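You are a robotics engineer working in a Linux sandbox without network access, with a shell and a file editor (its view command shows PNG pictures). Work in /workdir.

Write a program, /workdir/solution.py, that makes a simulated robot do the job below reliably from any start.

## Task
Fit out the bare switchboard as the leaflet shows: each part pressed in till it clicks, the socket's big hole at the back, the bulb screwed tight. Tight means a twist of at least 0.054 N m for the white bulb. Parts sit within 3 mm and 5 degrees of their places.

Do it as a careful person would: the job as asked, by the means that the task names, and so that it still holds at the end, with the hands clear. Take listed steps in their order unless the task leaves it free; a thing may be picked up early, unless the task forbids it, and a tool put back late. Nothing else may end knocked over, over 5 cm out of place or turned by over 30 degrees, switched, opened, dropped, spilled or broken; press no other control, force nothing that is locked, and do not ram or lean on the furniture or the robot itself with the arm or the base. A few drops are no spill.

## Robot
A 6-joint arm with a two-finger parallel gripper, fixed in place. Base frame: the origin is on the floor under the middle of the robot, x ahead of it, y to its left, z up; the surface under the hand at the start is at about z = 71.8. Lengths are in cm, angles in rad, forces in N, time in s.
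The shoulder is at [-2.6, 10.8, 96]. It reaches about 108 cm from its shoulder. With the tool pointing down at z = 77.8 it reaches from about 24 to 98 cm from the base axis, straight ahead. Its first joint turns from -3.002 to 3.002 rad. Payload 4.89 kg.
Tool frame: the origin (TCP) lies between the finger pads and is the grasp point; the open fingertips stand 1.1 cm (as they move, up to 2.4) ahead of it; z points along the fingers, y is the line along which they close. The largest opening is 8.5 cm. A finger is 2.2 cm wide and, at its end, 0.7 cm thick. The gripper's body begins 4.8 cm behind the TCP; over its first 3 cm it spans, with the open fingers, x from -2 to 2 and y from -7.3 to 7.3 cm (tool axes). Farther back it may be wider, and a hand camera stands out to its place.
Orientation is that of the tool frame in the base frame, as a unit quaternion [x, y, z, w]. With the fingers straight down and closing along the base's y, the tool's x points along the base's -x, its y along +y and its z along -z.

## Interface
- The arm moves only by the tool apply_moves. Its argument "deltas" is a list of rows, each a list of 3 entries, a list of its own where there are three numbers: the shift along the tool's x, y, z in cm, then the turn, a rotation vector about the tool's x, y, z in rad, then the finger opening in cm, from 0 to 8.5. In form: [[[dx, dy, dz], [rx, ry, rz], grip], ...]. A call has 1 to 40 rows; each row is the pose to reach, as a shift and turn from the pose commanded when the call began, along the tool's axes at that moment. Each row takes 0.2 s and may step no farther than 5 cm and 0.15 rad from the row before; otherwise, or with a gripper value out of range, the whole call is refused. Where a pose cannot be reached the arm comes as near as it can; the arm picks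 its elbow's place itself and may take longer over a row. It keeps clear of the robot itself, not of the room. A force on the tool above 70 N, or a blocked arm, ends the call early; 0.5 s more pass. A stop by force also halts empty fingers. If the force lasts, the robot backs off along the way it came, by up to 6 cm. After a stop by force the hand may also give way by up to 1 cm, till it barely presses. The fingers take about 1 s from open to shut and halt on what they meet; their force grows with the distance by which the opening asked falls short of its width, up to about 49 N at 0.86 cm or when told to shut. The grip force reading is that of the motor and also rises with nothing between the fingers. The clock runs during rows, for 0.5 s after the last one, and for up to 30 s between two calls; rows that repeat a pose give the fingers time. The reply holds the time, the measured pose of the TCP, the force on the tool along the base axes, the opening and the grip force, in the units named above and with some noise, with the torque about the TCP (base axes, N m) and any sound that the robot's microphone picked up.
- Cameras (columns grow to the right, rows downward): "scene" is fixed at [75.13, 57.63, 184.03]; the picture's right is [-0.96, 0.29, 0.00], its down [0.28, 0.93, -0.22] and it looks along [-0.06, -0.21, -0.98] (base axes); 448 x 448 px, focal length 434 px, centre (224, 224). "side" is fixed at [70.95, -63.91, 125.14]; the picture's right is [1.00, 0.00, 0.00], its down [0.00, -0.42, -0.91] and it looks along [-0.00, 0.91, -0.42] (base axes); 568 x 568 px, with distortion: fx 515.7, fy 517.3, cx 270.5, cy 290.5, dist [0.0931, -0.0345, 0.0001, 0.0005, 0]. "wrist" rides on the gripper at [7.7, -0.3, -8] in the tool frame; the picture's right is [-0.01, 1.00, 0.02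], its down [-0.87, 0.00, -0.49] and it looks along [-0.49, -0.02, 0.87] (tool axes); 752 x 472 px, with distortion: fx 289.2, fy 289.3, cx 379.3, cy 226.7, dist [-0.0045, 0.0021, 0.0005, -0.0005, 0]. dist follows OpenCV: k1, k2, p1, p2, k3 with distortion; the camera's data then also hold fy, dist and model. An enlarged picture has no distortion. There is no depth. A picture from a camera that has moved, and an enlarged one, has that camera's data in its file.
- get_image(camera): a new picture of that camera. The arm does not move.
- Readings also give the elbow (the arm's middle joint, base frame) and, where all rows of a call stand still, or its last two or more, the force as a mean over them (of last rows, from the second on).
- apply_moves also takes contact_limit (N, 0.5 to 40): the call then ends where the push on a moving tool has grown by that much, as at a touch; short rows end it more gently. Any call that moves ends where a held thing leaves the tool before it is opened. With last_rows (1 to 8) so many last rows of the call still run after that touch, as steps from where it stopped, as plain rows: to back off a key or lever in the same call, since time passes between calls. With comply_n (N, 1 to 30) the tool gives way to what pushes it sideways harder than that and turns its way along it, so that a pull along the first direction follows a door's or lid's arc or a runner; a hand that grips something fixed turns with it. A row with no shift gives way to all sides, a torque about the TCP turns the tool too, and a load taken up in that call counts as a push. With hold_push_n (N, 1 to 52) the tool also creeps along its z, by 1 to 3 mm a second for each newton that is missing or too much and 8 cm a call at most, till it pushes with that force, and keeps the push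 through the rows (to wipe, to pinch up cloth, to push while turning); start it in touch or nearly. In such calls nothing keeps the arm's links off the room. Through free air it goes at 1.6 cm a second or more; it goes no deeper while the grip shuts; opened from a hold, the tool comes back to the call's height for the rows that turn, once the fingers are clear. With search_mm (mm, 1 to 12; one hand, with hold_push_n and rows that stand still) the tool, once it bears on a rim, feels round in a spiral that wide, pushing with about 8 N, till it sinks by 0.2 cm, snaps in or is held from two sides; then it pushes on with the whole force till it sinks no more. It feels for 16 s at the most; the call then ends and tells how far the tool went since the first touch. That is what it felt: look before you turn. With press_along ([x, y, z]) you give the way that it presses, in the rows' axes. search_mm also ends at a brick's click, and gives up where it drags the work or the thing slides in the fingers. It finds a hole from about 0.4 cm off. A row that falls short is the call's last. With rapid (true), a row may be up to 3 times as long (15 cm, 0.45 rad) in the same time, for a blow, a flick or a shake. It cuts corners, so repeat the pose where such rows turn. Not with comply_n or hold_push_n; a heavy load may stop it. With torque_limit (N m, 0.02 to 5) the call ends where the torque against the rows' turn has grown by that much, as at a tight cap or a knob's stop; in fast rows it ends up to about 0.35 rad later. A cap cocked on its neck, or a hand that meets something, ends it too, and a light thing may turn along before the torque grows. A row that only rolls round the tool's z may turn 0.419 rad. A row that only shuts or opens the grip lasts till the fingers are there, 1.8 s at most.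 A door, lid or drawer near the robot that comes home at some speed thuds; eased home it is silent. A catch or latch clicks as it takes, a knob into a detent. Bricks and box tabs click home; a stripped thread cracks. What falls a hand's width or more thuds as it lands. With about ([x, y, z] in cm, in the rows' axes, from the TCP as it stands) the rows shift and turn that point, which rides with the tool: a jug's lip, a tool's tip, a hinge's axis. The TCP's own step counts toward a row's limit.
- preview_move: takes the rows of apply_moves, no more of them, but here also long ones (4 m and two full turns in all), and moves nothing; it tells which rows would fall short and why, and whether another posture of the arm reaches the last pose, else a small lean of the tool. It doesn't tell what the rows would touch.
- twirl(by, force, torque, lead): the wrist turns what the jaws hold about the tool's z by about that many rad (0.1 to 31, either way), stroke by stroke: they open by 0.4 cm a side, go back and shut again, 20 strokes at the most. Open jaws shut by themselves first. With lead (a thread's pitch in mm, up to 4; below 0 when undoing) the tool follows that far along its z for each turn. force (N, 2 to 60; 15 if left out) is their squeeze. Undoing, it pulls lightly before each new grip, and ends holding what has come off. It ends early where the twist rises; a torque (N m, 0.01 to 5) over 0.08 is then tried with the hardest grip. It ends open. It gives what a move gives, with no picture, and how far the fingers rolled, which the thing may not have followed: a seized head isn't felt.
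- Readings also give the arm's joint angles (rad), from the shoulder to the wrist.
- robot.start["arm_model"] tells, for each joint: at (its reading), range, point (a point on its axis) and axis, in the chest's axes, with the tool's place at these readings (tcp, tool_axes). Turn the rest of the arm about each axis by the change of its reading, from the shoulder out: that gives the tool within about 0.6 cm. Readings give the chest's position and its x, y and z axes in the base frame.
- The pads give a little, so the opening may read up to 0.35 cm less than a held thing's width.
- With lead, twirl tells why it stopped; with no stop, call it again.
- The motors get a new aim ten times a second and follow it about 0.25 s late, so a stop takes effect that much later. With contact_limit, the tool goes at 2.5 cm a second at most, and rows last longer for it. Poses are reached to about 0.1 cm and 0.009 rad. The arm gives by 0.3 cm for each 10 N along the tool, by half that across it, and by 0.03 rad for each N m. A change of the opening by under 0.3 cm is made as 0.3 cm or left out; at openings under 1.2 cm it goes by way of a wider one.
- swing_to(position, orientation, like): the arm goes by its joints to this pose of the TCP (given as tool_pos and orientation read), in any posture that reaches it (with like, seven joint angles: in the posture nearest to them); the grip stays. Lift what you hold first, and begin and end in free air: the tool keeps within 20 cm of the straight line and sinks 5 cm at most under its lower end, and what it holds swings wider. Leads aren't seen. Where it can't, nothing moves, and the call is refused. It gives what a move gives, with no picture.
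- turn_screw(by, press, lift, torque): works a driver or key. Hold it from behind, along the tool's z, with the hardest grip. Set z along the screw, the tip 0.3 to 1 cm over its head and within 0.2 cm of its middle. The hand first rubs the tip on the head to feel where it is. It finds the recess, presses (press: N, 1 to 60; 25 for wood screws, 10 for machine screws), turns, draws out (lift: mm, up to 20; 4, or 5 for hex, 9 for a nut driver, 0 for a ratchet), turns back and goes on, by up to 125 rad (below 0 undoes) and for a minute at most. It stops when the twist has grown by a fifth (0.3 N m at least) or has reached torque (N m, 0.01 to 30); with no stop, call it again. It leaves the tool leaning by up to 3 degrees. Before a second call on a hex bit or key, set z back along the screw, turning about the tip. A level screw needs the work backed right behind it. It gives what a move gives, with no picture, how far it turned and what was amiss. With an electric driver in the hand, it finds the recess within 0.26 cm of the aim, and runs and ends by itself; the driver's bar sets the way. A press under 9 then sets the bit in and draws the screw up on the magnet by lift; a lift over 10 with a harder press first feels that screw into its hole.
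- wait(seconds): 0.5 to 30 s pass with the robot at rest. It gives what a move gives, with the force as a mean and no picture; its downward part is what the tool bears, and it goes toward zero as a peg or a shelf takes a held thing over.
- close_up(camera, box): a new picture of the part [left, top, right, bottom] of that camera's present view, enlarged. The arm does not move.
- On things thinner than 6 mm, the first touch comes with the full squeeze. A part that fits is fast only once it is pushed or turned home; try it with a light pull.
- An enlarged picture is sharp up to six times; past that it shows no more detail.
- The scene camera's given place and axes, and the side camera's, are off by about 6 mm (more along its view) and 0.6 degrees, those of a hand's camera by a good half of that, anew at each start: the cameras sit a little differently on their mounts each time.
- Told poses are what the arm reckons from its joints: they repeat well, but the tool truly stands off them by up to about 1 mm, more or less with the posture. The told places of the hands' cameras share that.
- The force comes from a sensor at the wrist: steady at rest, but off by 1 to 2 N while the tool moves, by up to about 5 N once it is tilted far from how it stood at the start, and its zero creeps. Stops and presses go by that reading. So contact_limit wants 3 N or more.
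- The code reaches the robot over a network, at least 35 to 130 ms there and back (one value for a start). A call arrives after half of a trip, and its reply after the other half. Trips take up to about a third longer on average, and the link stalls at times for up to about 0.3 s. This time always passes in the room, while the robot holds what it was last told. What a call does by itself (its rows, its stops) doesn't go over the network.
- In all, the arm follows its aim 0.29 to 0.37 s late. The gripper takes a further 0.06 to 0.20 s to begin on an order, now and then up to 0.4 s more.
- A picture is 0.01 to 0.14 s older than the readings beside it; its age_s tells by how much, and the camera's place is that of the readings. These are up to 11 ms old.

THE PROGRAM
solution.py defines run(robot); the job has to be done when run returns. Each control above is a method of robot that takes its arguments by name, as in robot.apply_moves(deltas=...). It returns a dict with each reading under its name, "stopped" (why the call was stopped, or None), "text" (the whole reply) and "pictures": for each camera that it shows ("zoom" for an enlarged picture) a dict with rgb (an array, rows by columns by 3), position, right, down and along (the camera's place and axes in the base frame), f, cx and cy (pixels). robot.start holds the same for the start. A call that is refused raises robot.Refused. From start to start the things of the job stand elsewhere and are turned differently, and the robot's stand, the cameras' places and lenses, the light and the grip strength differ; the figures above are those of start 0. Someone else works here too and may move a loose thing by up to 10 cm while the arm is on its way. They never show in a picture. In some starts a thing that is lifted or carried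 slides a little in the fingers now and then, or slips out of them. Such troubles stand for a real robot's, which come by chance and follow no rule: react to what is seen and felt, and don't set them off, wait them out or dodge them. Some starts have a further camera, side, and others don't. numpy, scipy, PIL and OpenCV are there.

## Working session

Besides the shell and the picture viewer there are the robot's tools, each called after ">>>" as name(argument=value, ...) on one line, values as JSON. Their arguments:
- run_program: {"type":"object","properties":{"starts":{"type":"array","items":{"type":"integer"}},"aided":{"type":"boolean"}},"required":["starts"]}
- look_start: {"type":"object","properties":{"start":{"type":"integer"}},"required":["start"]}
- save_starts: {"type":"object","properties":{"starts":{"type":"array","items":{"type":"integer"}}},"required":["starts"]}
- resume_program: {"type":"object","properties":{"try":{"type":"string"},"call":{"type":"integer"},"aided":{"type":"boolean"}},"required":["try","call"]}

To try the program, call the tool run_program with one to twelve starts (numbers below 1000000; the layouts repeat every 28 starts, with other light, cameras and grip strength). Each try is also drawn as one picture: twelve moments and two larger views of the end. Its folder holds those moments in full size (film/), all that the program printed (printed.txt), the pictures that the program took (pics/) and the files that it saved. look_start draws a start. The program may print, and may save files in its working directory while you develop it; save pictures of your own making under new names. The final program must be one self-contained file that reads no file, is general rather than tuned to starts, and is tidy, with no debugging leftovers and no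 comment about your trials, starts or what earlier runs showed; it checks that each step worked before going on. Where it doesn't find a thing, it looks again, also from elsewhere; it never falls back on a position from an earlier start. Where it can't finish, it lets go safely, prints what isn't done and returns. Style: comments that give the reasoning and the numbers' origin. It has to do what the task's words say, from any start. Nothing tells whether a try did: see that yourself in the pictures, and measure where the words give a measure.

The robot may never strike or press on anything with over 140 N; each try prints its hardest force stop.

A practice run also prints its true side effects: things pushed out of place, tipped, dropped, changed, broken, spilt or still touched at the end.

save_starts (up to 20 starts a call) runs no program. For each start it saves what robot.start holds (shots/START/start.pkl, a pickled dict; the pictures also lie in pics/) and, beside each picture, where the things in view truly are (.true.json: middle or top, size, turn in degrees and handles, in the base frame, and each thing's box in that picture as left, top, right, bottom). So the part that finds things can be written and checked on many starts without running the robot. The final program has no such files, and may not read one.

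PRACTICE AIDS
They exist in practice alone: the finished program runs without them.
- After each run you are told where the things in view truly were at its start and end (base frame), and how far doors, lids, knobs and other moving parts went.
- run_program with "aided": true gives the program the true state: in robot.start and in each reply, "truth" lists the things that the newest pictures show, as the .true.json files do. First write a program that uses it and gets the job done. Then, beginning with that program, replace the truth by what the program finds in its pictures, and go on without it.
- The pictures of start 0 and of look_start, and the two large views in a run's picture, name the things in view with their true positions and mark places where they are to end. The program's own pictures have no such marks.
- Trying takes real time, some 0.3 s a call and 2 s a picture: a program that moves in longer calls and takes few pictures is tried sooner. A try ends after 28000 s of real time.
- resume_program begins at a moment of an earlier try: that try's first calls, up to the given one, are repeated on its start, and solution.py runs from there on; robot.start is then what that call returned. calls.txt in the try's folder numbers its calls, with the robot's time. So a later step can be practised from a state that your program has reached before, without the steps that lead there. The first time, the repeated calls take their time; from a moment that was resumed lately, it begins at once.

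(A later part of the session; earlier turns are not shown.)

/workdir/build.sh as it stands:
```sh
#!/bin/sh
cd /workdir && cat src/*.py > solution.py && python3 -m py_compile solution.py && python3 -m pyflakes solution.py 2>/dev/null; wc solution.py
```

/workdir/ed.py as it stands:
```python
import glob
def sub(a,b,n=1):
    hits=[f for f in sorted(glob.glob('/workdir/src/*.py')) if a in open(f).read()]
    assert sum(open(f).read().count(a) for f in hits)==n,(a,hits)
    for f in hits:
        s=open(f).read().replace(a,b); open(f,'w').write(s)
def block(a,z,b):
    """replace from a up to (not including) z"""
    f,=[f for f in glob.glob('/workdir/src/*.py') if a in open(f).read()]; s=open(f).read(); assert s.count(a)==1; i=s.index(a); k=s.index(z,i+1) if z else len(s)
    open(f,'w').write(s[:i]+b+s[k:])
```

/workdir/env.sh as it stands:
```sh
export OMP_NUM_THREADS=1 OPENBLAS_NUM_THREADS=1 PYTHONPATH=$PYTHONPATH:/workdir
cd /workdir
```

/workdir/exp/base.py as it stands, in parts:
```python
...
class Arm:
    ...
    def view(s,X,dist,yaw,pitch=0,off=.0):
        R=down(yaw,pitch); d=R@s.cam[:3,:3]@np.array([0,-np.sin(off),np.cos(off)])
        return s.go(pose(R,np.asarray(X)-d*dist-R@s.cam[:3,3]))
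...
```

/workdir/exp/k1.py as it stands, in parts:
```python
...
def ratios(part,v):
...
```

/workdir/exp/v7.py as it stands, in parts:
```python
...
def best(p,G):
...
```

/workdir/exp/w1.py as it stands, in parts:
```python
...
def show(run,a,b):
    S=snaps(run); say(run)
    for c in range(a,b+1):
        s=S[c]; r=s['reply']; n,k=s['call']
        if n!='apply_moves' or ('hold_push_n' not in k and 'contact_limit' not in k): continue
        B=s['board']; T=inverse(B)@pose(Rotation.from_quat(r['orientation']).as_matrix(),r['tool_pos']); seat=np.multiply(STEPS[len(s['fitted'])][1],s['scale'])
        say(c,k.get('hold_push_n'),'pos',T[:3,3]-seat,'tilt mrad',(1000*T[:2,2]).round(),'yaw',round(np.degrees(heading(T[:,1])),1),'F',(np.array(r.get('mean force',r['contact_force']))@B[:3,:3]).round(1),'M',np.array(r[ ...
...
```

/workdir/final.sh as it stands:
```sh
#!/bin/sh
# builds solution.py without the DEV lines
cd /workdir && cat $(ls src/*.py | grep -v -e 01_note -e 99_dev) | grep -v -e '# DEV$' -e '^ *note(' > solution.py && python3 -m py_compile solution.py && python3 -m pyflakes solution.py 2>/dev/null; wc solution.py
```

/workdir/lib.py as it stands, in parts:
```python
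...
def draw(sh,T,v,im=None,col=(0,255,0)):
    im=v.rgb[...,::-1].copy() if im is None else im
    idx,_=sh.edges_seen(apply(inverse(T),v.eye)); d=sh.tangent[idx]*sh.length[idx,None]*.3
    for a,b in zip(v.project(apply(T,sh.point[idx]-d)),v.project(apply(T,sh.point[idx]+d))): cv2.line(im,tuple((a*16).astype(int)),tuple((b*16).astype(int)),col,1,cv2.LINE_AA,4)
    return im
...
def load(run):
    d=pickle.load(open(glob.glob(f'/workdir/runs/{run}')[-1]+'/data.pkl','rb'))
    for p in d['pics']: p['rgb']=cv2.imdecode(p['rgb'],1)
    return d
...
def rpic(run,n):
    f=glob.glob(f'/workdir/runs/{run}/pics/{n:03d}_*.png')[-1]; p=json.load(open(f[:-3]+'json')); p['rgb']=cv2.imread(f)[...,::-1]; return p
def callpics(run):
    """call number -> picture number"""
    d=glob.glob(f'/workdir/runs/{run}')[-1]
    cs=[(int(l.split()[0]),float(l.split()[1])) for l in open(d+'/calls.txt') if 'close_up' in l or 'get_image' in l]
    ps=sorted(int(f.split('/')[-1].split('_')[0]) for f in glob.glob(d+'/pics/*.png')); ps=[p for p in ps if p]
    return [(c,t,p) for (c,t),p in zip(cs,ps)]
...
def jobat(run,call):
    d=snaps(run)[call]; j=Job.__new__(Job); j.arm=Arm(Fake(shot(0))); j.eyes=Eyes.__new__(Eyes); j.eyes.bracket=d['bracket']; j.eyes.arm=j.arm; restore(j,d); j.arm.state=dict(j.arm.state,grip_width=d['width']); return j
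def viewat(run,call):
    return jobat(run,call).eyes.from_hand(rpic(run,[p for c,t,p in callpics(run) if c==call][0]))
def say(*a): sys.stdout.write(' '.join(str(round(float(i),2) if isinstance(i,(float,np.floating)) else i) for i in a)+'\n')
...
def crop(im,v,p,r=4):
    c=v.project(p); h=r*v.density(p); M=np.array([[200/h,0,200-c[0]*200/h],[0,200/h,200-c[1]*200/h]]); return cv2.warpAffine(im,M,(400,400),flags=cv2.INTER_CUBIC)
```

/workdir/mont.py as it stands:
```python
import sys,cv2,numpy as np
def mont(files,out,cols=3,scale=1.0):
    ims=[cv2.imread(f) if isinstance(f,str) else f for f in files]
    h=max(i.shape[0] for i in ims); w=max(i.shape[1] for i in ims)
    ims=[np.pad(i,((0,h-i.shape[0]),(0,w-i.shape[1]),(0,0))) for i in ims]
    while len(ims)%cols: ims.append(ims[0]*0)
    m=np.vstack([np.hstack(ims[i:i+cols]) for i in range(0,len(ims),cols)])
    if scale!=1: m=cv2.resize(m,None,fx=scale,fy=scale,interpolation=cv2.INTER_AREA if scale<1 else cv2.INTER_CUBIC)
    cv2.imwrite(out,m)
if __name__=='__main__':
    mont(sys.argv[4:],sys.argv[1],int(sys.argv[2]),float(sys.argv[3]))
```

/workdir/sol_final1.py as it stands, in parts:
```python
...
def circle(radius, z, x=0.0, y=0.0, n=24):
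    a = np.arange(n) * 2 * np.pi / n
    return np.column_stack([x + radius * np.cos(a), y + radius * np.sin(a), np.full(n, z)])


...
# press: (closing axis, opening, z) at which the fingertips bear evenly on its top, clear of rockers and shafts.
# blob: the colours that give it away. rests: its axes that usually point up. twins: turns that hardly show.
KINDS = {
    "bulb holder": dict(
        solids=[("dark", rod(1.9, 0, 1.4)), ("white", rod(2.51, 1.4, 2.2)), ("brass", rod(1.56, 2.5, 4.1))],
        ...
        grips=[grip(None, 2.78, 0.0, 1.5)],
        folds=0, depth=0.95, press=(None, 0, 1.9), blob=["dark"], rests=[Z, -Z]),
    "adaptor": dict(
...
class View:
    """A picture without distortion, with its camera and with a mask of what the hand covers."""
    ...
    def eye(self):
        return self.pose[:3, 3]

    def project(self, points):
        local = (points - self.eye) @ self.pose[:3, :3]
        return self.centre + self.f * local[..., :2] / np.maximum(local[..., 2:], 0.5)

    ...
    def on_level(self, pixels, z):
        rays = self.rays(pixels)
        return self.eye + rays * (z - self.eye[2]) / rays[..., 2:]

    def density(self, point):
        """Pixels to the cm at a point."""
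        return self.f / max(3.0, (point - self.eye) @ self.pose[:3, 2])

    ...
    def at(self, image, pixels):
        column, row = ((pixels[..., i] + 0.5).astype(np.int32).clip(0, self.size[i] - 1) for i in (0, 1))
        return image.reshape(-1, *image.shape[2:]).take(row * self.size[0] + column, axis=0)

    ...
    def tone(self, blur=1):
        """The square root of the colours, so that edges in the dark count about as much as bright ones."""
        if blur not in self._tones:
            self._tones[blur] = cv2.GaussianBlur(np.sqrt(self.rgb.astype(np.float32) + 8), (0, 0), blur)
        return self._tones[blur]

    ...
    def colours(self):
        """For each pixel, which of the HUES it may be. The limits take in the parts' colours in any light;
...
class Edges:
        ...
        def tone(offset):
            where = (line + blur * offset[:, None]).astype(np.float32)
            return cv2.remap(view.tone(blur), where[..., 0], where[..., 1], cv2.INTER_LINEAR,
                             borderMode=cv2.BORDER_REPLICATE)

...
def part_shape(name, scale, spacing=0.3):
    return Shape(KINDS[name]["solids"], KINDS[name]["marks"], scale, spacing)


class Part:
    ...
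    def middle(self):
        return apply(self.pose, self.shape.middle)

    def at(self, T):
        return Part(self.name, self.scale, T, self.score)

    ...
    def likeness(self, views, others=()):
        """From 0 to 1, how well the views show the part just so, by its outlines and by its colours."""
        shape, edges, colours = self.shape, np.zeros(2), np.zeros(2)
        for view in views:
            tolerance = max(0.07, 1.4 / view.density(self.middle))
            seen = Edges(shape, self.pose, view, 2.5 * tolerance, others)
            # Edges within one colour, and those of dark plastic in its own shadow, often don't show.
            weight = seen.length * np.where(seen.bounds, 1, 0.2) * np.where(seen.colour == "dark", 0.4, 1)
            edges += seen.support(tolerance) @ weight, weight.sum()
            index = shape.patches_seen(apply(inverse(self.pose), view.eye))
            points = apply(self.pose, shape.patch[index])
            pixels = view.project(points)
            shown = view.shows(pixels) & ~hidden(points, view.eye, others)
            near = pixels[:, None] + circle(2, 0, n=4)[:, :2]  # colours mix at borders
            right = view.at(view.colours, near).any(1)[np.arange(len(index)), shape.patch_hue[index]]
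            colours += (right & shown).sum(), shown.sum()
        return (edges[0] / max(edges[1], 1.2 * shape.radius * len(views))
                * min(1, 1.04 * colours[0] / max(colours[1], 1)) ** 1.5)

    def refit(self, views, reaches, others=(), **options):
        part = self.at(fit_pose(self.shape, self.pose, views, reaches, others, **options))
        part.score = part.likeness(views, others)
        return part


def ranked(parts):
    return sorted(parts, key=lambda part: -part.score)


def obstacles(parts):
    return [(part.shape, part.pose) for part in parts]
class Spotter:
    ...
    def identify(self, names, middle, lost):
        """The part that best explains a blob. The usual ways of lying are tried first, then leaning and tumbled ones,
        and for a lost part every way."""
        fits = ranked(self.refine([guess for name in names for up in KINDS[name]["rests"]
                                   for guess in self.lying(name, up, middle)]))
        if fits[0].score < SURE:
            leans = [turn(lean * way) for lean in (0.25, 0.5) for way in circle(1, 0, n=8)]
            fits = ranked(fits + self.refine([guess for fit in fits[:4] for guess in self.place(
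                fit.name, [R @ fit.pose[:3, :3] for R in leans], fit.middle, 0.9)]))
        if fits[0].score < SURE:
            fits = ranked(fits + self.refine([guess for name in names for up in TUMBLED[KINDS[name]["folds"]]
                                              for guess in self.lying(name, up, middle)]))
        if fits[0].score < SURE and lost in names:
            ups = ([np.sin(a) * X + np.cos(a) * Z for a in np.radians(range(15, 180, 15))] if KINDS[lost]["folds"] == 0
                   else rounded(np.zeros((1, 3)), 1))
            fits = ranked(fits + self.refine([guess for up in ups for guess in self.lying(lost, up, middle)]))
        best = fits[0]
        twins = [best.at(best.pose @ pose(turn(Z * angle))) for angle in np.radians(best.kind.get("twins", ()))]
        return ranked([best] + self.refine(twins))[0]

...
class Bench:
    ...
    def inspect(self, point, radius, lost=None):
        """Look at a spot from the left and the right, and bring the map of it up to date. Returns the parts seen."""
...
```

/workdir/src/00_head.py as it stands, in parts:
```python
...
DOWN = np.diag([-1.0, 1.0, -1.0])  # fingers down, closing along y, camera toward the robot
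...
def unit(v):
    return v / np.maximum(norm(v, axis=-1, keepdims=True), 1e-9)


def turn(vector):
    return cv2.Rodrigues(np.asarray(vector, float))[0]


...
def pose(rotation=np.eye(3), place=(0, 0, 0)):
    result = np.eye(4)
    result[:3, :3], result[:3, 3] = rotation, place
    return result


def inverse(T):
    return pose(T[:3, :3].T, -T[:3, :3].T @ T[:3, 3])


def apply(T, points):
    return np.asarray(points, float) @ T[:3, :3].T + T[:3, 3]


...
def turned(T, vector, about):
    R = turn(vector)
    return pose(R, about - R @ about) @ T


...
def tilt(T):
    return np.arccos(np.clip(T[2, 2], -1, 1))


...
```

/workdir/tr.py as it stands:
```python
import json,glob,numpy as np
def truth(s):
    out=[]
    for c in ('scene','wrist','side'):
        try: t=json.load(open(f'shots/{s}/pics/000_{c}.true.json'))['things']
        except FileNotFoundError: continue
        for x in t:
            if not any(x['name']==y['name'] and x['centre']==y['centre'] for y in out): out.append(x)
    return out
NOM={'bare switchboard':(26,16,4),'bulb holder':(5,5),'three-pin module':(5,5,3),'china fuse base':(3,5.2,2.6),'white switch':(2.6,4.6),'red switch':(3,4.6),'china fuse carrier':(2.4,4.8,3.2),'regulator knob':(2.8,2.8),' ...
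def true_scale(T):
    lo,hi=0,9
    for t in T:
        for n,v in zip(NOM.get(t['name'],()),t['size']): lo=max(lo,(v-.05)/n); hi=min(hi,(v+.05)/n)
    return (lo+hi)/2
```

```bash
cd /workdir && . ./env.sh && cat > exp/k2.py <<'EOF'
exec(open('exp/k1.py').read().split('rows=[]')[0])
rows,ims=pickle.load(open('exp/k1.pkl','rb'))
out=[]
for r,im in zip(rows,ims):
    if r[2]==0 or r[4]<0.95 or r[4]>1.12: say(*r); out.append(cv2.resize(im,(200,200)))
run='034_start440'; m={c:p for c,t,p in callpics(run)}
for c,px,z in ((467,(356,246),73.2),(471,(376,230),73.2),(555,(380,240),77.8),(557,(388,230),77.8),(573,(354,246),77.8)):
    v=View(rpic(run,m[c])); p=v.on_level(px,z); sh=part_shape('knob',.94)
    for R in (np.eye(3),DOWN):
        part=Part('knob',.94,pose(R,p-R@sh.middle)).refit([v],(.5,.3,.2,.1),slack=(.001,.001,.3,2,2,.3))
        say(c,R[2,2],part.score,np.array(ratios(part,v)),v.density(p)); out.append(cv2.resize(crop(draw(sh,part.pose,v),v,part.middle,2.2),(200,200)))
mont(out,'v/a.png',7,1)
EOF
python3 exp/k2.py
```

```text
022_start148 176 0 0.92 1.0 253.58 171.57 36.01
022_start148 178 0 0.66 0.39 262.14 171.57 36.01
023_start244 234 1.9 0.86 1.12 121.41 29.98 34.43
023_start250 58 1.9 0.6 0.79 202.61 0.0 18.26
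028_start315 41 1.9 0.39 1.61 156.68 21.67 17.93
028_start316 177 1.9 0.48 0.74 19.45 89.09 16.32
028_start328 256 1.9 0.89 1.14 106.51 28.65 34.99
031_start356 235 1.9 0.9 1.14 91.97 27.73 33.81
467 1.0 0.75 [[ 1.9   0.86  0.15 75.31]] 26.25
467 -1.0 0.76 [[ 0.    0.86  0.12 75.36]] 26.25
471 1.0 0.61 [[ 1.9   0.83  0.13 71.84]] 53.48
471 -1.0 0.68 [[ 0.    0.84  0.13 71.62]] 53.48
555 1.0 0.43 [[ 1.9   0.78  0.36 58.09]] 35.0
555 -1.0 0.28 [[ 0.    0.78  0.25 58.  ]] 35.0
557 1.0 0.52 [[ 1.9   0.88  0.25 62.11]] 35.71
557 -1.0 0.72 [[ 0.    0.88  0.25 61.67]] 35.71
573 1.0 0.44 [[ 1.9   0.79  0.61 56.61]] 26.78
573 -1.0 0.3 [[ 0.    0.79  0.88 56.23]] 26.78
```

View /workdir/v/a.png

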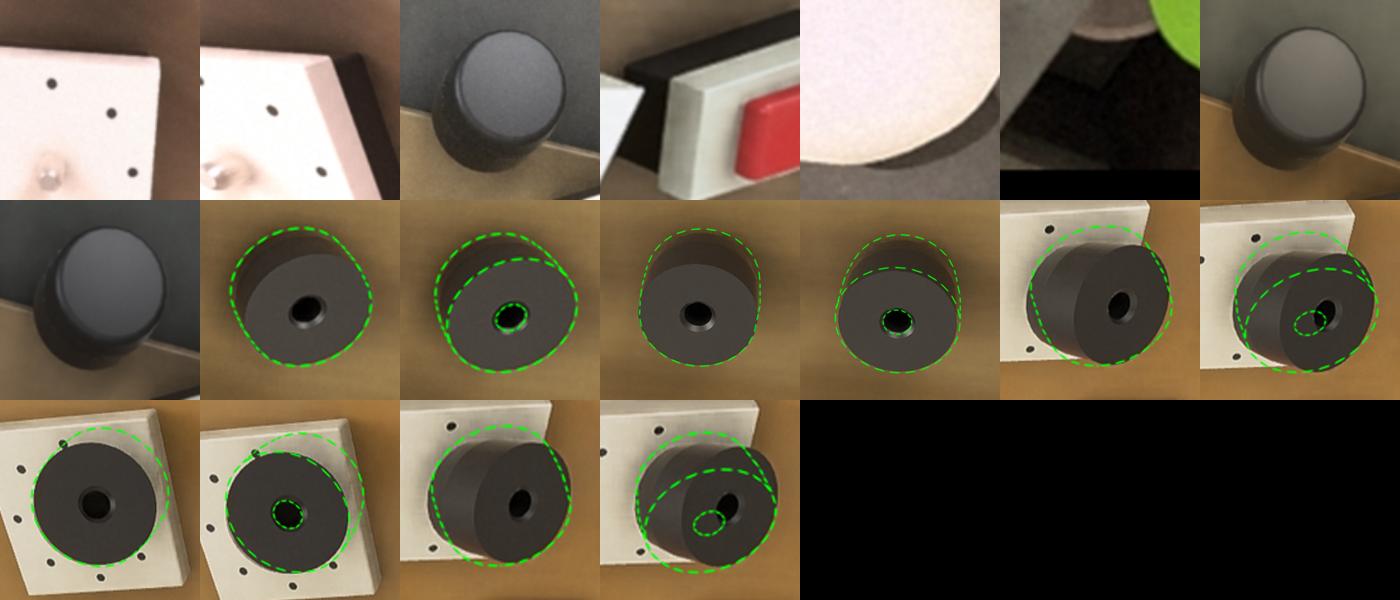

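```bash
cd /workdir && . ./env.sh && python3 - <<'EOF'
exec(open('ed.py').read())
sub('''                * min(1, 1.04 * colours[0] / max(colours[1], 1)) ** 1.5)
''','''                * min(1, 1.04 * colours[0] / max(colours[1], 1)) ** 1.5
                * 0.8 ** sum(self.name == "knob" and self.shows_other_end(view) for view in views))

    def shows_other_end(self, view):
        """Whether the knob faces the view with its other end. Its outline hardly tells that, but its bore does:
        it has under half the brightness of the foot round it, whereas the top is even to a few percent."""
        facing = unit(apply(inverse(self.pose), view.eye) - self.shape.middle)[2]
        z = 2 * self.shape.middle[2] * (facing > 0)
        core, ring = (view.at(view.tone(), view.project(apply(self.pose, circle(radius, z)))).mean(1) ** 2
                      for radius in (0.2, 0.8))
        share = core.min() / np.percentile(ring, 15)
        return facing > 0.3 and share < 0.6 or facing < -0.3 and share > 0.9
''')
sub('''        twins = [best.at(best.pose @ pose(turn(Z * angle))) for angle in np.radians(best.kind.get("twins", ()))]
''','''        axis = Z if best.kind["folds"] else X
        twins = [best.at(best.pose @ turned(pose(), axis * angle, best.shape.middle * Z))
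                 for angle in np.radians(best.kind.get("twins", ()))]
''')
sub('blob=["dark"], rests=[Z, -Z]),','blob=["dark"], rests=[Z, -Z], twins=(180,)),')
sub('''# blob: the colours that give it away. rests: its axes that usually point up. twins: turns that hardly show.
''','''# blob: the colours that give it away. rests: its axes that usually point up.
# twins: turns (degrees) that hardly show; about z, or for a round part about x.
''')
EOF
./build.sh; cat > exp/k3.py <<'EOF'
exec(open('lib.py').read())
import os
# replay the knob's last inspection in earlier runs, without expecting it
for r in sorted(glob.glob('runs/03[013]*'))[int(sys.argv[1])::2]:
    run=os.path.basename(r); L=open(r+'/log.txt').read().splitlines(); i=[k for k,l in enumerate(L) if '== knob' in l][0]
    l=[l for l in L[i:] if ' seen ' in l and 'knob' in l][0]; c=int(l.split()[0]); cs=[x for x,t,p in callpics(run) if x<=c][-2:]
    j=jobat(run,cs[0]); j.loose=[p for p in j.loose if p.name!='knob']; vs=[viewat(run,x) for x in cs]; it=iter(vs); j.look=lambda *a,**k:next(it)
    f=j.inspect(vs[0].on_level(vs[0].size/2,j.table+2),7)
    say(run,re.findall(r"'knob', ([^)]*)",l),[(round(float(p.score),2),round(np.degrees(tilt(p.pose)))) for p in f if p.name=='knob'])
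EOF
python3 exp/k3.py 0 > v/k0.txt & python3 exp/k3.py 1 > v/k1.txt; wait; sort v/k0.txt v/k1.txt; python3 exp/k2.py | tail -10
```

```text
  2355  15766 126976 solution.py
030_start336 ['0.97, 0'] [(0.98, 0)]
030_start337 ['0.89, 0'] [(0.9, 0)]
030_start338 ['0.99, 0'] [(0.98, 0)]
030_start339 ['0.9, 0'] [(0.91, 0)]
030_start340 ['0.89, 0'] [(0.89, 0)]
030_start341 ['0.82, 0'] [(0.81, 0)]
030_start342 ['0.92, 0'] [(0.92, 0)]
030_start343 ['0.87, 20'] [(0.87, 20)]
030_start344 ['0.93, 0'] [(0.91, 0)]
030_start345 ['0.94, 0'] [(0.95, 0)]
030_start346 ['0.97, 0'] [(0.97, 0)]
030_start353 ['0.96, 0'] [(0.97, 0)]
031_start347 ['0.98, 0'] [(0.98, 0)]
031_start348 ['0.93, 0'] [(0.93, 0)]
031_start349 ['0.9, 0'] [(0.9, 0)]
031_start350 ['0.9, 0'] [(0.91, 0)]
031_start351 ['0.98, 0'] [(0.98, 0)]
031_start352 ['0.97, 0'] [(0.97, 0)]
031_start354 ['0.89, 0'] [(0.88, 0)]
031_start355 ['0.95, 0'] [(0.96, 0)]
031_start356 ['0.73, 29'] [(0.71, 27)]
031_start357 ['0.8, 0'] [(0.86, 0)]
031_start358 ['0.88, 0'] [(0.88, 0)]
031_start363 ['0.95, 0'] [(0.95, 0)]
033_start392 ['0.95, 0'] [(0.94, 0)]
033_start393 ['0.97, 0'] [(0.97, 0)]
033_start395 ['0.94, 0'] [(0.94, 0)]
033_start398 ['0.97, 0'] [(0.95, 0)]
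033_start399 ['0.89, 20'] [(0.89, 19)]
033_start400 ['0.98, 0'] [(0.97, 0)]
033_start403 ['0.97, 0'] [(0.98, 0)]
033_start404 ['0.97, 0'] [(0.97, 0)]
033_start407 ['0.95, 0'] [(0.97, 0)]
033_start408 ['0.97, 0'] [(0.96, 0)]
033_start409 ['0.82, 0'] [(0.81, 0)]
033_start419 ['0.91, 0'] [(0.88, 0)]
467 1.0 0.6 [[ 1.9   0.86  0.15 75.31]] 26.25
467 -1.0 0.76 [[ 0.    0.86  0.12 75.36]] 26.25
471 1.0 0.49 [[ 1.9   0.83  0.13 71.84]] 53.48
471 -1.0 0.68 [[ 0.    0.84  0.13 71.62]] 53.48
555 1.0 0.35 [[ 1.9   0.78  0.36 58.09]] 35.0
555 -1.0 0.28 [[ 0.    0.78  0.25 58.  ]] 35.0
557 1.0 0.42 [[ 1.9   0.88  0.25 62.11]] 35.71
557 -1.0 0.72 [[ 0.    0.88  0.25 61.67]] 35.71
573 1.0 0.35 [[ 1.9   0.79  0.61 56.61]] 26.78
573 -1.0 0.3 [[ 0.    0.79  0.88 56.23]] 26.78
```

```bash
cd /workdir && . ./env.sh && grep -n "shows_other_end\|twins" src/*.py | cut -c1-170 && ./final.sh && python3 lint.py; python3 arity.py | grep -v "np\."; awk 'length>120' solution.py; ./build.sh; cp solution.py sol_035.py; ls runs | tail -3
```

```text
src/20_parts.py:35:# twins: turns (degrees) that hardly show; about z, or for a round part about x.
src/20_parts.py:46:        folds=1, depth=1.4, press=(None, 0, 3.0), blob=["bright"], rests=[Z], twins=(90, 180, 270)),
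src/20_parts.py:81:        folds=0, depth=0.95, press=(None, 0, 1.9), blob=["dark"], rests=[Z, -Z], twins=(180,)),
src/20_parts.py:85:        folds=1, depth=1.4, press=(None, 0, 3.58), blob=["blue"], rests=[Z, X, -X, Y], twins=(80, 120, 180, 240, 280)),
src/34_spot.py:43:                * 0.8 ** sum(self.name == "knob" and self.shows_other_end(view) for view in views))
src/34_spot.py:45:    def shows_other_end(self, view):
src/34_spot.py:176:        twins = [best.at(best.pose @ turned(pose(), axis * angle, best.shape.middle * Z))
src/34_spot.py:177:                 for angle in np.radians(best.kind.get("twins", ()))]
src/34_spot.py:178:        return ranked([best] + self.refine(twins))[0]
  2265  15278 122201 solution.py
unused ['_', 'run']
unknown attrs ['Refused', '_replace', 'close_up', 'cost', 'equations', 'frame', 'get_image', 'grasp', 'max_bound', 'min_bound', 'neighbors', 'points', 'simplices', 'slack', 'start', 'volume', 'x']
  2355  15766 126976 solution.py
034_start440
034_start441
034_start442
```

>>> run_program(starts=[440,424,443,444,445,446])

```text
start 440: the program ran to its end; ended at 1026 s after 550 calls; force stops 1, the hardest at 70 N; side effects: none; picture: runs/035_start440/film.png
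truly, at the start (base frame, cm): bare switchboard middle [76.8, 50.5, 73.3], turned -45.0 degrees; bulb holder middle [49.2, 73.2, 74.1], turned -152.0 degrees; three-pin module middle [52.5, 87.0, 72.8], turned -158.0 degrees; china fuse base middle [60.3, 62.1, 73.4], turned 121.0 degrees; pilot lamp middle [33.9, 75.6, 72.4], turned -76.0 degrees; white switch middle [38.9, 68.5, 73.5], turned 77.0 degrees; white switch middle [56.9, 53.6, 73.5], turned 168.0 degrees; fan regulator middle [40.4, 82.2, 73.0], turned 41.0 degrees; red switch middle [50.7, 65.7, 73.5], turned 142.0 degrees; china fuse carrier middle [59.6, 71.0, 73.7], turned 138.0 degrees; regulator knob middle [40.7, 64.4, 72.8], turned -141.0 degrees; blue adaptor middle [54.1, 76.2, 73.9], turned -42.0 degrees; white bulb middle [66.6, 71.0, 73.7], turned 85.0 degrees
truly, at the end (base frame, cm): bare switchboard middle [75.5, 50.6, 73.3], turned -46.0 degrees; bulb holder middle [72.2, 58.5, 75.9], turned -166.0 degrees; three-pin module middle [83.4, 47.1, 75.3], turned -46.0 degrees; china fuse base middle [76.5, 54.2, 75.1], turned 134.0 degrees; pilot lamp middle [79.5, 51.1, 75.2], turned -172.0 degrees; white switch middle [66.3, 54.7, 75.2], turned 134.0 degrees; white switch middle [69.4, 51.4, 75.2], turned 134.0 degrees; fan regulator middle [73.8, 46.9, 75.4], turned -46.0 degrees; red switch middle [78.5, 42.2, 75.2], turned 134.0 degrees; china fuse carrier middle [76.5, 54.2, 76.9], turned 134.0 degrees; regulator knob middle [73.8, 46.9, 77.0], turned -126.0 degrees; blue adaptor middle [83.6, 47.2, 77.1], turned -46.0 degrees; white bulb middle [72.2, 58.6, 79.7], turned 138.0 degrees
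truly, parts that move: matchbox tray slides from 0 (shut) to 36 (open) mm: 0 at the start, 0 to 0 on the way, 0 at the end
Each part has clicked in, and the bulb is tight.

start 424: the program ran to its end; ended at 944 s after 568 calls; force stops 0; side effects: none; picture: runs/035_start424/film.png
truly, at the start (base frame, cm): bare switchboard middle [79.2, 37.3, 74.5], turned -62.0 degrees; bulb holder middle [41.9, 58.0, 75.3], turned 62.0 degrees; three-pin module middle [49.4, 71.9, 74.1], turned -38.0 degrees; china fuse base middle [55.6, 41.9, 74.6], turned -167.0 degrees; pilot lamp middle [59.0, 62.1, 73.9], turned 20.0 degrees; white switch middle [34.9, 54.3, 74.8], turned -15.0 degrees; white switch middle [52.6, 49.0, 74.8], turned -142.0 degrees; fan regulator middle [49.5, 55.9, 75.0], turned -83.0 degrees; red switch middle [60.4, 44.6, 74.8], turned 66.0 degrees; china fuse carrier middle [45.6, 40.4, 73.8], turned -115.0 degrees; regulator knob middle [41.7, 68.2, 73.5], turned 140.0 degrees; blue adaptor middle [53.2, 61.0, 75.1], turned -40.0 degrees; white bulb middle [64.2, 51.5, 76.8], turned 126.0 degrees; fittings board middle [51.7, 53.4, 73.5], turned -40.0 degrees
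truly, at the end (base frame, cm): bare switchboard middle [79.2, 37.2, 74.5], turned -62.0 degrees; bulb holder middle [78.2, 45.8, 77.0], turned 45.0 degrees; three-pin module middle [85.7, 31.7, 76.5], turned -62.0 degrees; china fuse base middle [81.1, 40.4, 76.3], turned 118.0 degrees; pilot lamp middle [83.1, 36.6, 76.5], turned -22.0 degrees; white switch middle [73.5, 39.8, 76.5], turned -62.0 degrees; white switch middle [71.4, 43.7, 76.5], turned 118.0 degrees; fan regulator middle [76.5, 34.2, 76.7], turned -152.0 degrees; red switch middle [79.6, 28.5, 76.5], turned -62.0 degrees; china fuse carrier middle [81.1, 40.4, 78.1], turned -62.0 degrees; regulator knob middle [76.5, 34.2, 78.3], turned 170.0 degrees; blue adaptor middle [85.9, 31.8, 78.3], turned -62.0 degrees; white bulb middle [78.2, 45.8, 80.9], turned -64.0 degrees; fittings board middle [51.7, 53.4, 73.5], turned -40.0 degrees
truly, parts that move: power key slides from 0 (shut) to 2 (open) mm: -0 at the start, -0 to -0 on the way, -0 at the end; matchbox tray slides from 0 (shut) to 34 (open) mm: 0 at the start, 0 to 0 on the way, 0 at the end; minus key slides from 0 (shut) to 2 (open) mm: -0 at the start, -0 to -0 on the way, -0 at the end; plus key slides from 0 (shut) to 2 (open) mm: -0 at the start, -0 to -0 on the way, -0 at the end
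Trying again: the knob may not be fast yet.
Each part has clicked in, and the bulb is tight.

start 443: the program ran to its end; ended at 1059 s after 577 calls; force stops 0; side effects: none; picture: runs/035_start443/film.png
truly, at the start (base frame, cm): bare switchboard middle [77.5, 55.4, 73.3], turned -48.0 degrees; bulb holder middle [35.7, 74.5, 74.2], turned 170.0 degrees; three-pin module middle [39.9, 82.0, 73.6], turned -60.0 degrees; china fuse base middle [47.6, 66.3, 73.4], turned 70.0 degrees; pilot lamp middle [44.0, 59.7, 73.6], turned 33.0 degrees; white switch middle [31.6, 68.3, 73.6], turned 35.0 degrees; white switch middle [48.0, 58.0, 73.6], turned 0.0 degrees; fan regulator middle [40.9, 70.2, 73.8], turned -41.0 degrees; red switch middle [55.0, 63.7, 73.6], turned 144.0 degrees; china fuse carrier middle [54.3, 73.8, 73.7], turned 146.0 degrees; regulator knob middle [30.2, 76.8, 72.3], turned 19.0 degrees; blue adaptor middle [53.6, 84.0, 72.8], turned 14.0 degrees; white bulb middle [63.6, 74.2, 73.7], turned 99.0 degrees
truly, at the end (base frame, cm): bare switchboard middle [77.3, 55.4, 73.3], turned -46.0 degrees; bulb holder middle [73.8, 64.0, 76.0], turned 153.0 degrees; three-pin module middle [85.8, 51.6, 75.5], turned -46.0 degrees; china fuse base middle [78.4, 59.3, 75.3], turned 134.0 degrees; pilot lamp middle [81.6, 55.9, 75.4], turned 47.0 degrees; white switch middle [70.7, 56.4, 75.4], turned -46.0 degrees; white switch middle [67.3, 59.9, 75.4], turned -46.0 degrees; fan regulator middle [75.4, 51.5, 75.7], turned -47.0 degrees; red switch middle [80.3, 46.3, 75.4], turned 134.0 degrees; china fuse carrier middle [78.4, 59.3, 77.2], turned 134.0 degrees; regulator knob middle [75.4, 51.5, 77.4], turned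 -101.0 degrees; blue adaptor middle [85.9, 51.7, 77.4], turned -46.0 degrees; white bulb middle [73.8, 64.0, 80.2], turned 8.0 degrees
truly, parts that move: power key slides from 0 (shut) to 2 (open) mm: -0 at the start, -0 to -0 on the way, -0 at the end; matchbox tray slides from 0 (shut) to 35 (open) mm: 0 at the start, 0 to 0 on the way, 0 at the end
Trying again: stopped on the way: stopped in row 11: the held thing left the tool; the commanded pose is now the measured one.
Looking for the adaptor.
Each part has clicked in, and the bulb is tight.

start 444: the program ran to its end; ended at 832 s after 480 calls; force stops 0; side effects: none; picture: runs/035_start444/film.png
truly, at the start (base frame, cm): bare switchboard middle [70.8, 42.3, 73.4], turned -37.0 degrees; bulb holder middle [33.4, 61.5, 74.2], turned 146.0 degrees; three-pin module middle [37.7, 77.4, 73.7], turned -73.0 degrees; china fuse base middle [51.9, 57.6, 73.5], turned 101.0 degrees; pilot lamp middle [57.5, 55.0, 72.4], turned -44.0 degrees; white switch middle [26.9, 62.5, 73.6], turned 107.0 degrees; white switch middle [42.6, 46.4, 72.8], turned 30.0 degrees; fan regulator middle [32.7, 71.9, 73.8], turned -61.0 degrees; red switch middle [44.4, 62.8, 73.6], turned -27.0 degrees; china fuse carrier middle [49.3, 67.4, 73.8], turned 139.0 degrees; regulator knob middle [38.0, 53.6, 73.1], turned 13.0 degrees; blue adaptor middle [43.0, 72.3, 74.0], turned -37.0 degrees; white bulb middle [55.3, 62.9, 75.8], turned 45.0 degrees
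truly, at the end (base frame, cm): bare switchboard middle [70.8, 42.3, 73.4], turned -37.0 degrees; bulb holder middle [66.0, 50.1, 76.0], turned 70.0 degrees; three-pin module middle [79.6, 39.9, 75.5], turned -37.0 degrees; china fuse base middle [71.2, 46.3, 75.3], turned -37.0 degrees; pilot lamp middle [74.9, 43.5, 75.4], turned 168.0 degrees; white switch middle [60.4, 45.1, 75.4], turned 143.0 degrees; white switch middle [64.2, 42.3, 75.4], turned -37.0 degrees; fan regulator middle [69.6, 38.2, 75.6], turned -127.0 degrees; red switch middle [75.1, 34.0, 75.4], turned -37.0 degrees; china fuse carrier middle [71.2, 46.3, 77.2], turned 143.0 degrees; regulator knob middle [69.6, 38.2, 77.3], turned -24.0 degrees; blue adaptor middle [79.7, 40.1, 77.4], turned -37.0 degrees; white bulb middle [66.0, 50.1, 80.1], turned -117.0 degrees; fittings board middle [41.9, 64.2, 72.2], turned -37.0 degrees
truly, parts that move: power key slides from 0 (shut) to 2 (open) mm: -0 at the start, -0 to -0 on the way, -0 at the end; plus key slides from 0 (shut) to 2 (open) mm: -0 at the start, -0 to -0 on the way, -0 at the end; brass gas spindle turns from 0 (shut) to 160 (open) degrees: 0 at the start, 0 to 0 on the way, 0 at the end; matchbox tray slides from 0 (shut) to 33 (open) mm: 0 at the start, 0 to 0 on the way, 0 at the end; minus key slides from 0 (shut) to 2 (open) mm: -0 at the start, -0 to -0 on the way, -0 at the end
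Each part has clicked in, and the bulb is tight.

start 445: the program ran to its end; ended at 877 s after 517 calls; force stops 0; side effects: none; picture: runs/035_start445/film.png
truly, at the start (base frame, cm): bare switchboard middle [73.6, 44.1, 73.1], turned -37.0 degrees; bulb holder middle [39.0, 60.7, 74.0], turned -39.0 degrees; three-pin module middle [38.7, 76.1, 73.4], turned 162.0 degrees; china fuse base middle [44.0, 55.2, 73.2], turned -67.0 degrees; pilot lamp middle [47.6, 40.9, 72.1], turned -128.0 degrees; white switch middle [29.3, 56.9, 73.4], turned -128.0 degrees; white switch middle [42.9, 47.5, 73.4], turned 174.0 degrees; fan regulator middle [31.5, 64.5, 73.6], turned -118.0 degrees; red switch middle [50.1, 53.8, 73.4], turned 133.0 degrees; china fuse carrier middle [48.9, 63.2, 73.5], turned 140.0 degrees; regulator knob middle [52.3, 49.3, 72.9], turned -83.0 degrees; blue adaptor middle [42.6, 68.5, 73.7], turned -40.0 degrees; white bulb middle [54.8, 58.3, 75.6], turned 45.0 degrees
truly, at the end (base frame, cm): bare switchboard middle [73.6, 44.1, 73.1], turned -37.0 degrees; bulb holder middle [68.7, 52.1, 75.9], turned -61.0 degrees; three-pin module middle [82.7, 41.7, 75.3], turned -37.0 degrees; china fuse base middle [74.1, 48.2, 75.1], turned -37.0 degrees; pilot lamp middle [77.8, 45.3, 75.2], turned 44.0 degrees; white switch middle [62.9, 47.0, 75.2], turned 143.0 degrees; white switch middle [66.9, 44.0, 75.2], turned 143.0 degrees; fan regulator middle [72.4, 39.9, 75.5], turned -37.0 degrees; red switch middle [78.1, 35.6, 75.2], turned 143.0 degrees; china fuse carrier middle [74.1, 48.2, 77.0], turned 143.0 degrees; regulator knob middle [72.4, 39.9, 77.2], turned -90.0 degrees; blue adaptor middle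 [82.8, 41.8, 77.2], turned -37.0 degrees; white bulb middle [68.7, 52.1, 80.0], turned -122.0 degrees; fittings board middle [41.1, 60.3, 72.0], turned -40.0 degrees
truly, parts that move: power key slides from 0 (shut) to 2 (open) mm: -0 at the start, -0 to -0 on the way, -0 at the end; matchbox tray slides from 0 (shut) to 39 (open) mm: 0 at the start, 0 to 0 on the way, 0 at the end; black gas knob turns from 0 (shut) to 160 (open) degrees: 0 at the start, 0 to 0 on the way, 0 at the end; plus key slides from 0 (shut) to 2 (open) mm: -0 at the start, -0 to -0 on the way, -0 at the end
Each part has clicked in, and the bulb is tight.

start 446: the program ran to its end; ended at 952 s after 551 calls; force stops 0; side effects: none; picture: runs/035_start446/film.png
truly, at the start (base frame, cm): bare switchboard middle [79.7, 35.7, 74.2], turned -57.0 degrees; bulb holder middle [50.8, 63.7, 75.0], turned 156.0 degrees; three-pin module middle [53.1, 80.0, 74.4], turned 11.0 degrees; china fuse base middle [58.6, 53.7, 74.3], turned -149.0 degrees; pilot lamp middle [50.1, 55.8, 74.1], turned 110.0 degrees; white switch middle [38.3, 69.5, 74.3], turned -103.0 degrees; white switch middle [53.1, 49.8, 74.5], turned 86.0 degrees; fan regulator middle [43.8, 75.1, 74.5], turned 114.0 degrees; red switch middle [54.5, 59.0, 74.5], turned 52.0 degrees; china fuse carrier middle [59.5, 41.1, 73.5], turned -58.0 degrees; regulator knob middle [45.1, 61.4, 74.0], turned 145.0 degrees; blue adaptor middle [58.2, 70.1, 74.8], turned -60.0 degrees; white bulb middle [68.9, 65.0, 74.1], turned 16.0 degrees; fittings board middle [54.3, 63.6, 73.2], turned -60.0 degrees
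truly, at the end (base frame, cm): bare switchboard middle [79.8, 35.7, 74.2], turned -57.0 degrees; bulb holder middle [78.2, 44.0, 76.7], turned 123.0 degrees; three-pin module middle [86.7, 30.7, 76.2], turned -58.0 degrees; china fuse base middle [81.5, 38.9, 76.0], turned 123.0 degrees; pilot lamp middle [83.7, 35.3, 76.1], turned -108.0 degrees; white switch middle [74.1, 37.7, 76.1], turned -57.0 degrees; white switch middle [71.7, 41.5, 76.1], turned 122.0 degrees; fan regulator middle [77.4, 32.5, 76.3], turned 33.0 degrees; red switch middle [80.9, 27.0, 76.1], turned 123.0 degrees; china fuse carrier middle [81.5, 38.9, 77.8], turned -57.0 degrees; regulator knob middle [77.4, 32.5, 77.9], turned 86.0 degrees; blue adaptor middle [86.8, 30.8, 77.9], turned -57.0 degrees; white bulb middle [78.2, 44.0, 80.5], turned 51.0 degrees
truly, parts that move: matchbox tray slides from 0 (shut) to 39 (open) mm: 0 at the start, 0 to 0 on the way, 0 at the end
Each part has clicked in, and the bulb is tight.
```

```bash
cd /workdir && . ./env.sh && python3 audit.py 035; ./lg 035_start424 "== knob" 50 150; cat resume.py; ./lg 035_start440 "== knob" 8 120
```

```text
035_start424 snaps 111111111210 F 36 search 000000000000 off [0.02 0.02 0.14] minsc 0.84 twirl ['10.0?', '0.02T'] ['463:pop'] cpu 104.68
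035_start440 snaps 111111111110 F 32 search 001001000000 off [0.04 0.04 0.12] minsc 0.75 twirl ['10.0?', '0.49T', '0.02T'] [] cpu 121.46
035_start443 snaps 111111111110 F 40 search 000100000000 off [0.01 0.03 0.17] minsc 0.79 twirl ['9.08T', '0.0T'] [] cpu 155.95
035_start444 snaps 111111111110 F 36 search 000100000000 off [0.02 0.03 0.12] minsc 0.69 twirl ['7.78T', '0.02T'] [] cpu 91.47
035_start445 snaps 111111111110 F 36 search 000000000000 off [0.02 0.02 0.09] minsc 0.67 twirl ['7.75T', '0.0T'] [] cpu 96.37
035_start446 snaps 111111111110 F 36 search 000000000000 off [0.02 0.03 0.15] minsc 0.78 twirl ['9.23T', '0.02T'] [] cpu 107.59
436 == knob 696.8 92.31
440 seen [(knob, 0.79, 0)] 2
440 plan True 0.36 [0. 0.] 2.61 3.81
442 last look 0.71 [-0.02 -0.01 -0. ]
445 grip 2.61 2.6 16.3 [0.43 0.02 0.32]
446 weight -0.34
448 held 0.96 0.96 [-0.02 0.03 -0.01] [-0. -0. -0.]
451 held 0.04 0.95 [ 0.04 0.01 -0.37] [-0. -0.1 0. ]
452 board 0.89 [ 0.01 -0. 0.03]
455 touch 0.18 [-0.03 -0.02] 0.06
456 push 20 0.15 [-3.97 -0.97 15.64] None
457 push 28 0.13 [-5.49 -2.51 26.55] None
458 push 32 0.11 [-6.42 -0.75 30.61] None
459 push 36 0.06 [-4.5 -0.83 33.68] None
460 push 40 0.05 [-3.31 -1.46 38.59] None
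461 push 45 0.05 [-1.15 0.71 43.84] None
462 heard: snap 741.3
462 push 52 0.02 [-2.84 0.11 50.27] None
463 heard: pop 742.6
472 board 0.92 [-0.04 -0.04 0.04]
472 seated 0.96 [-0.03 -0.02 0.14] [ 0. -0. -0.]
472 !! Trying again: the knob may not be fast yet.
476 board 0.89 [-0. 0.03 0.02]
480 seen [(knob, 0.94, 0)] 2
483 board 0.89 [ 0.01 -0.03 0.03]
483 last look 0.95 [ 0.04 0. -0.08]
486 push 20 0.09 [-3.73 -0.98 18.44] None
487 push 28 0.07 [-4.07 -1.07 27.42] None
488 push 32 0.06 [-2.54 -0.34 31.3 ] None
489 heard: snap 774.5
489 push 36 -0.01 [-3.54 -0.4 34.94] None
492 pressed 0.0 0.0
499 board 0.92 [0.01 0.03 0.04]
499 seated 0.95 [-0.01 -0. 0.02] [ 0. -0. -0.]
499 == adaptor 785.9 96.76
503 seen [(adaptor, 0.98, 0)] 2
503 plan True 0.3 [0.18 0. ] 3.67 4.87
505 last look 0.97 [-0.01 0.01 -0. ]
508 grip 3.67 3.64 15.7 [-0. 0.13 0.39]
509 weight -0.73
511 held 0.92 0.92 [-0.02 0.01 -0. ] [-0. 0. 0.]
514 held 0.92 0.92 [-0. -0. 0.01] [-0. 0. -0.]
515 board 0.9 [-0.01 0. 0.02]
518 touch 1.1 [-0.02 -0.01] 0.02
519 light push 1.0
520 push 20 0.57 [-3.77 -1.1 15.03] None
521 push 28 0.47 [-4.33 -1.79 26. ] None
522 push 32 0.45 [-4.52 -0.17 31.15] None
523 heard: snap 826.2
523 push 36 -0.01 [-0.77 0.53 31.04] None
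533 board 0.83 [-0.02 0.01 0.04]
"""resume.py run call: builds solution.py with the job's state after that call"""
import sys,pickle,base64,os
os.system('./build.sh'); d=pickle.load(open(f'runs/{sys.argv[1]}/snaps.pkl','rb'))[int(sys.argv[2])+1]; d.pop('reply'); d.pop('call')
s=open('solution.py').read().replace('RESUME = None','RESUME = %r'%base64.b64encode(pickle.dumps(d))); open('solution.py','w').write(s)
432 == knob 757.2 107.31
436 seen [(knob, 0.77, 32)] 6
436 plan True 1.84 [21.53 12. ] 2.62 3.82
438 last look 0.62 [-0.03 0.02 -0. ]
441 grip 2.62 2.68 16.8 [-0.23 0.03 0.11]
442 weight -0.51
444 held 0.22 0.81 [0.13 0. 0.03] [-0. 0.1 -0. ]
446 held 0.83 0.83 [ 0. 0. -0.] [-0. 0. -0.]
447 board 0.79 [ 0. -0.01 0.01]
```

```bash
cd /workdir && . ./env.sh && ./final.sh && python3 lint.py; python3 arity.py | grep -v "np\."; awk 'length>120' solution.py; wc solution.py; cat final.sh
```

```text
  2265  15278 122201 solution.py
unused ['_', 'run']
unknown attrs ['Refused', '_replace', 'close_up', 'cost', 'equations', 'frame', 'get_image', 'grasp', 'max_bound', 'min_bound', 'neighbors', 'points', 'simplices', 'slack', 'start', 'volume', 'x']
  2265  15278 122201 solution.py
#!/bin/sh
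# builds solution.py without the DEV lines
cd /workdir && cat $(ls src/*.py | grep -v -e 01_note -e 99_dev) | grep -v -e '# DEV$' -e '^ *note(' > solution.py && python3 -m py_compile solution.py && python3 -m pyflakes solution.py 2>/dev/null; wc solution.py
```

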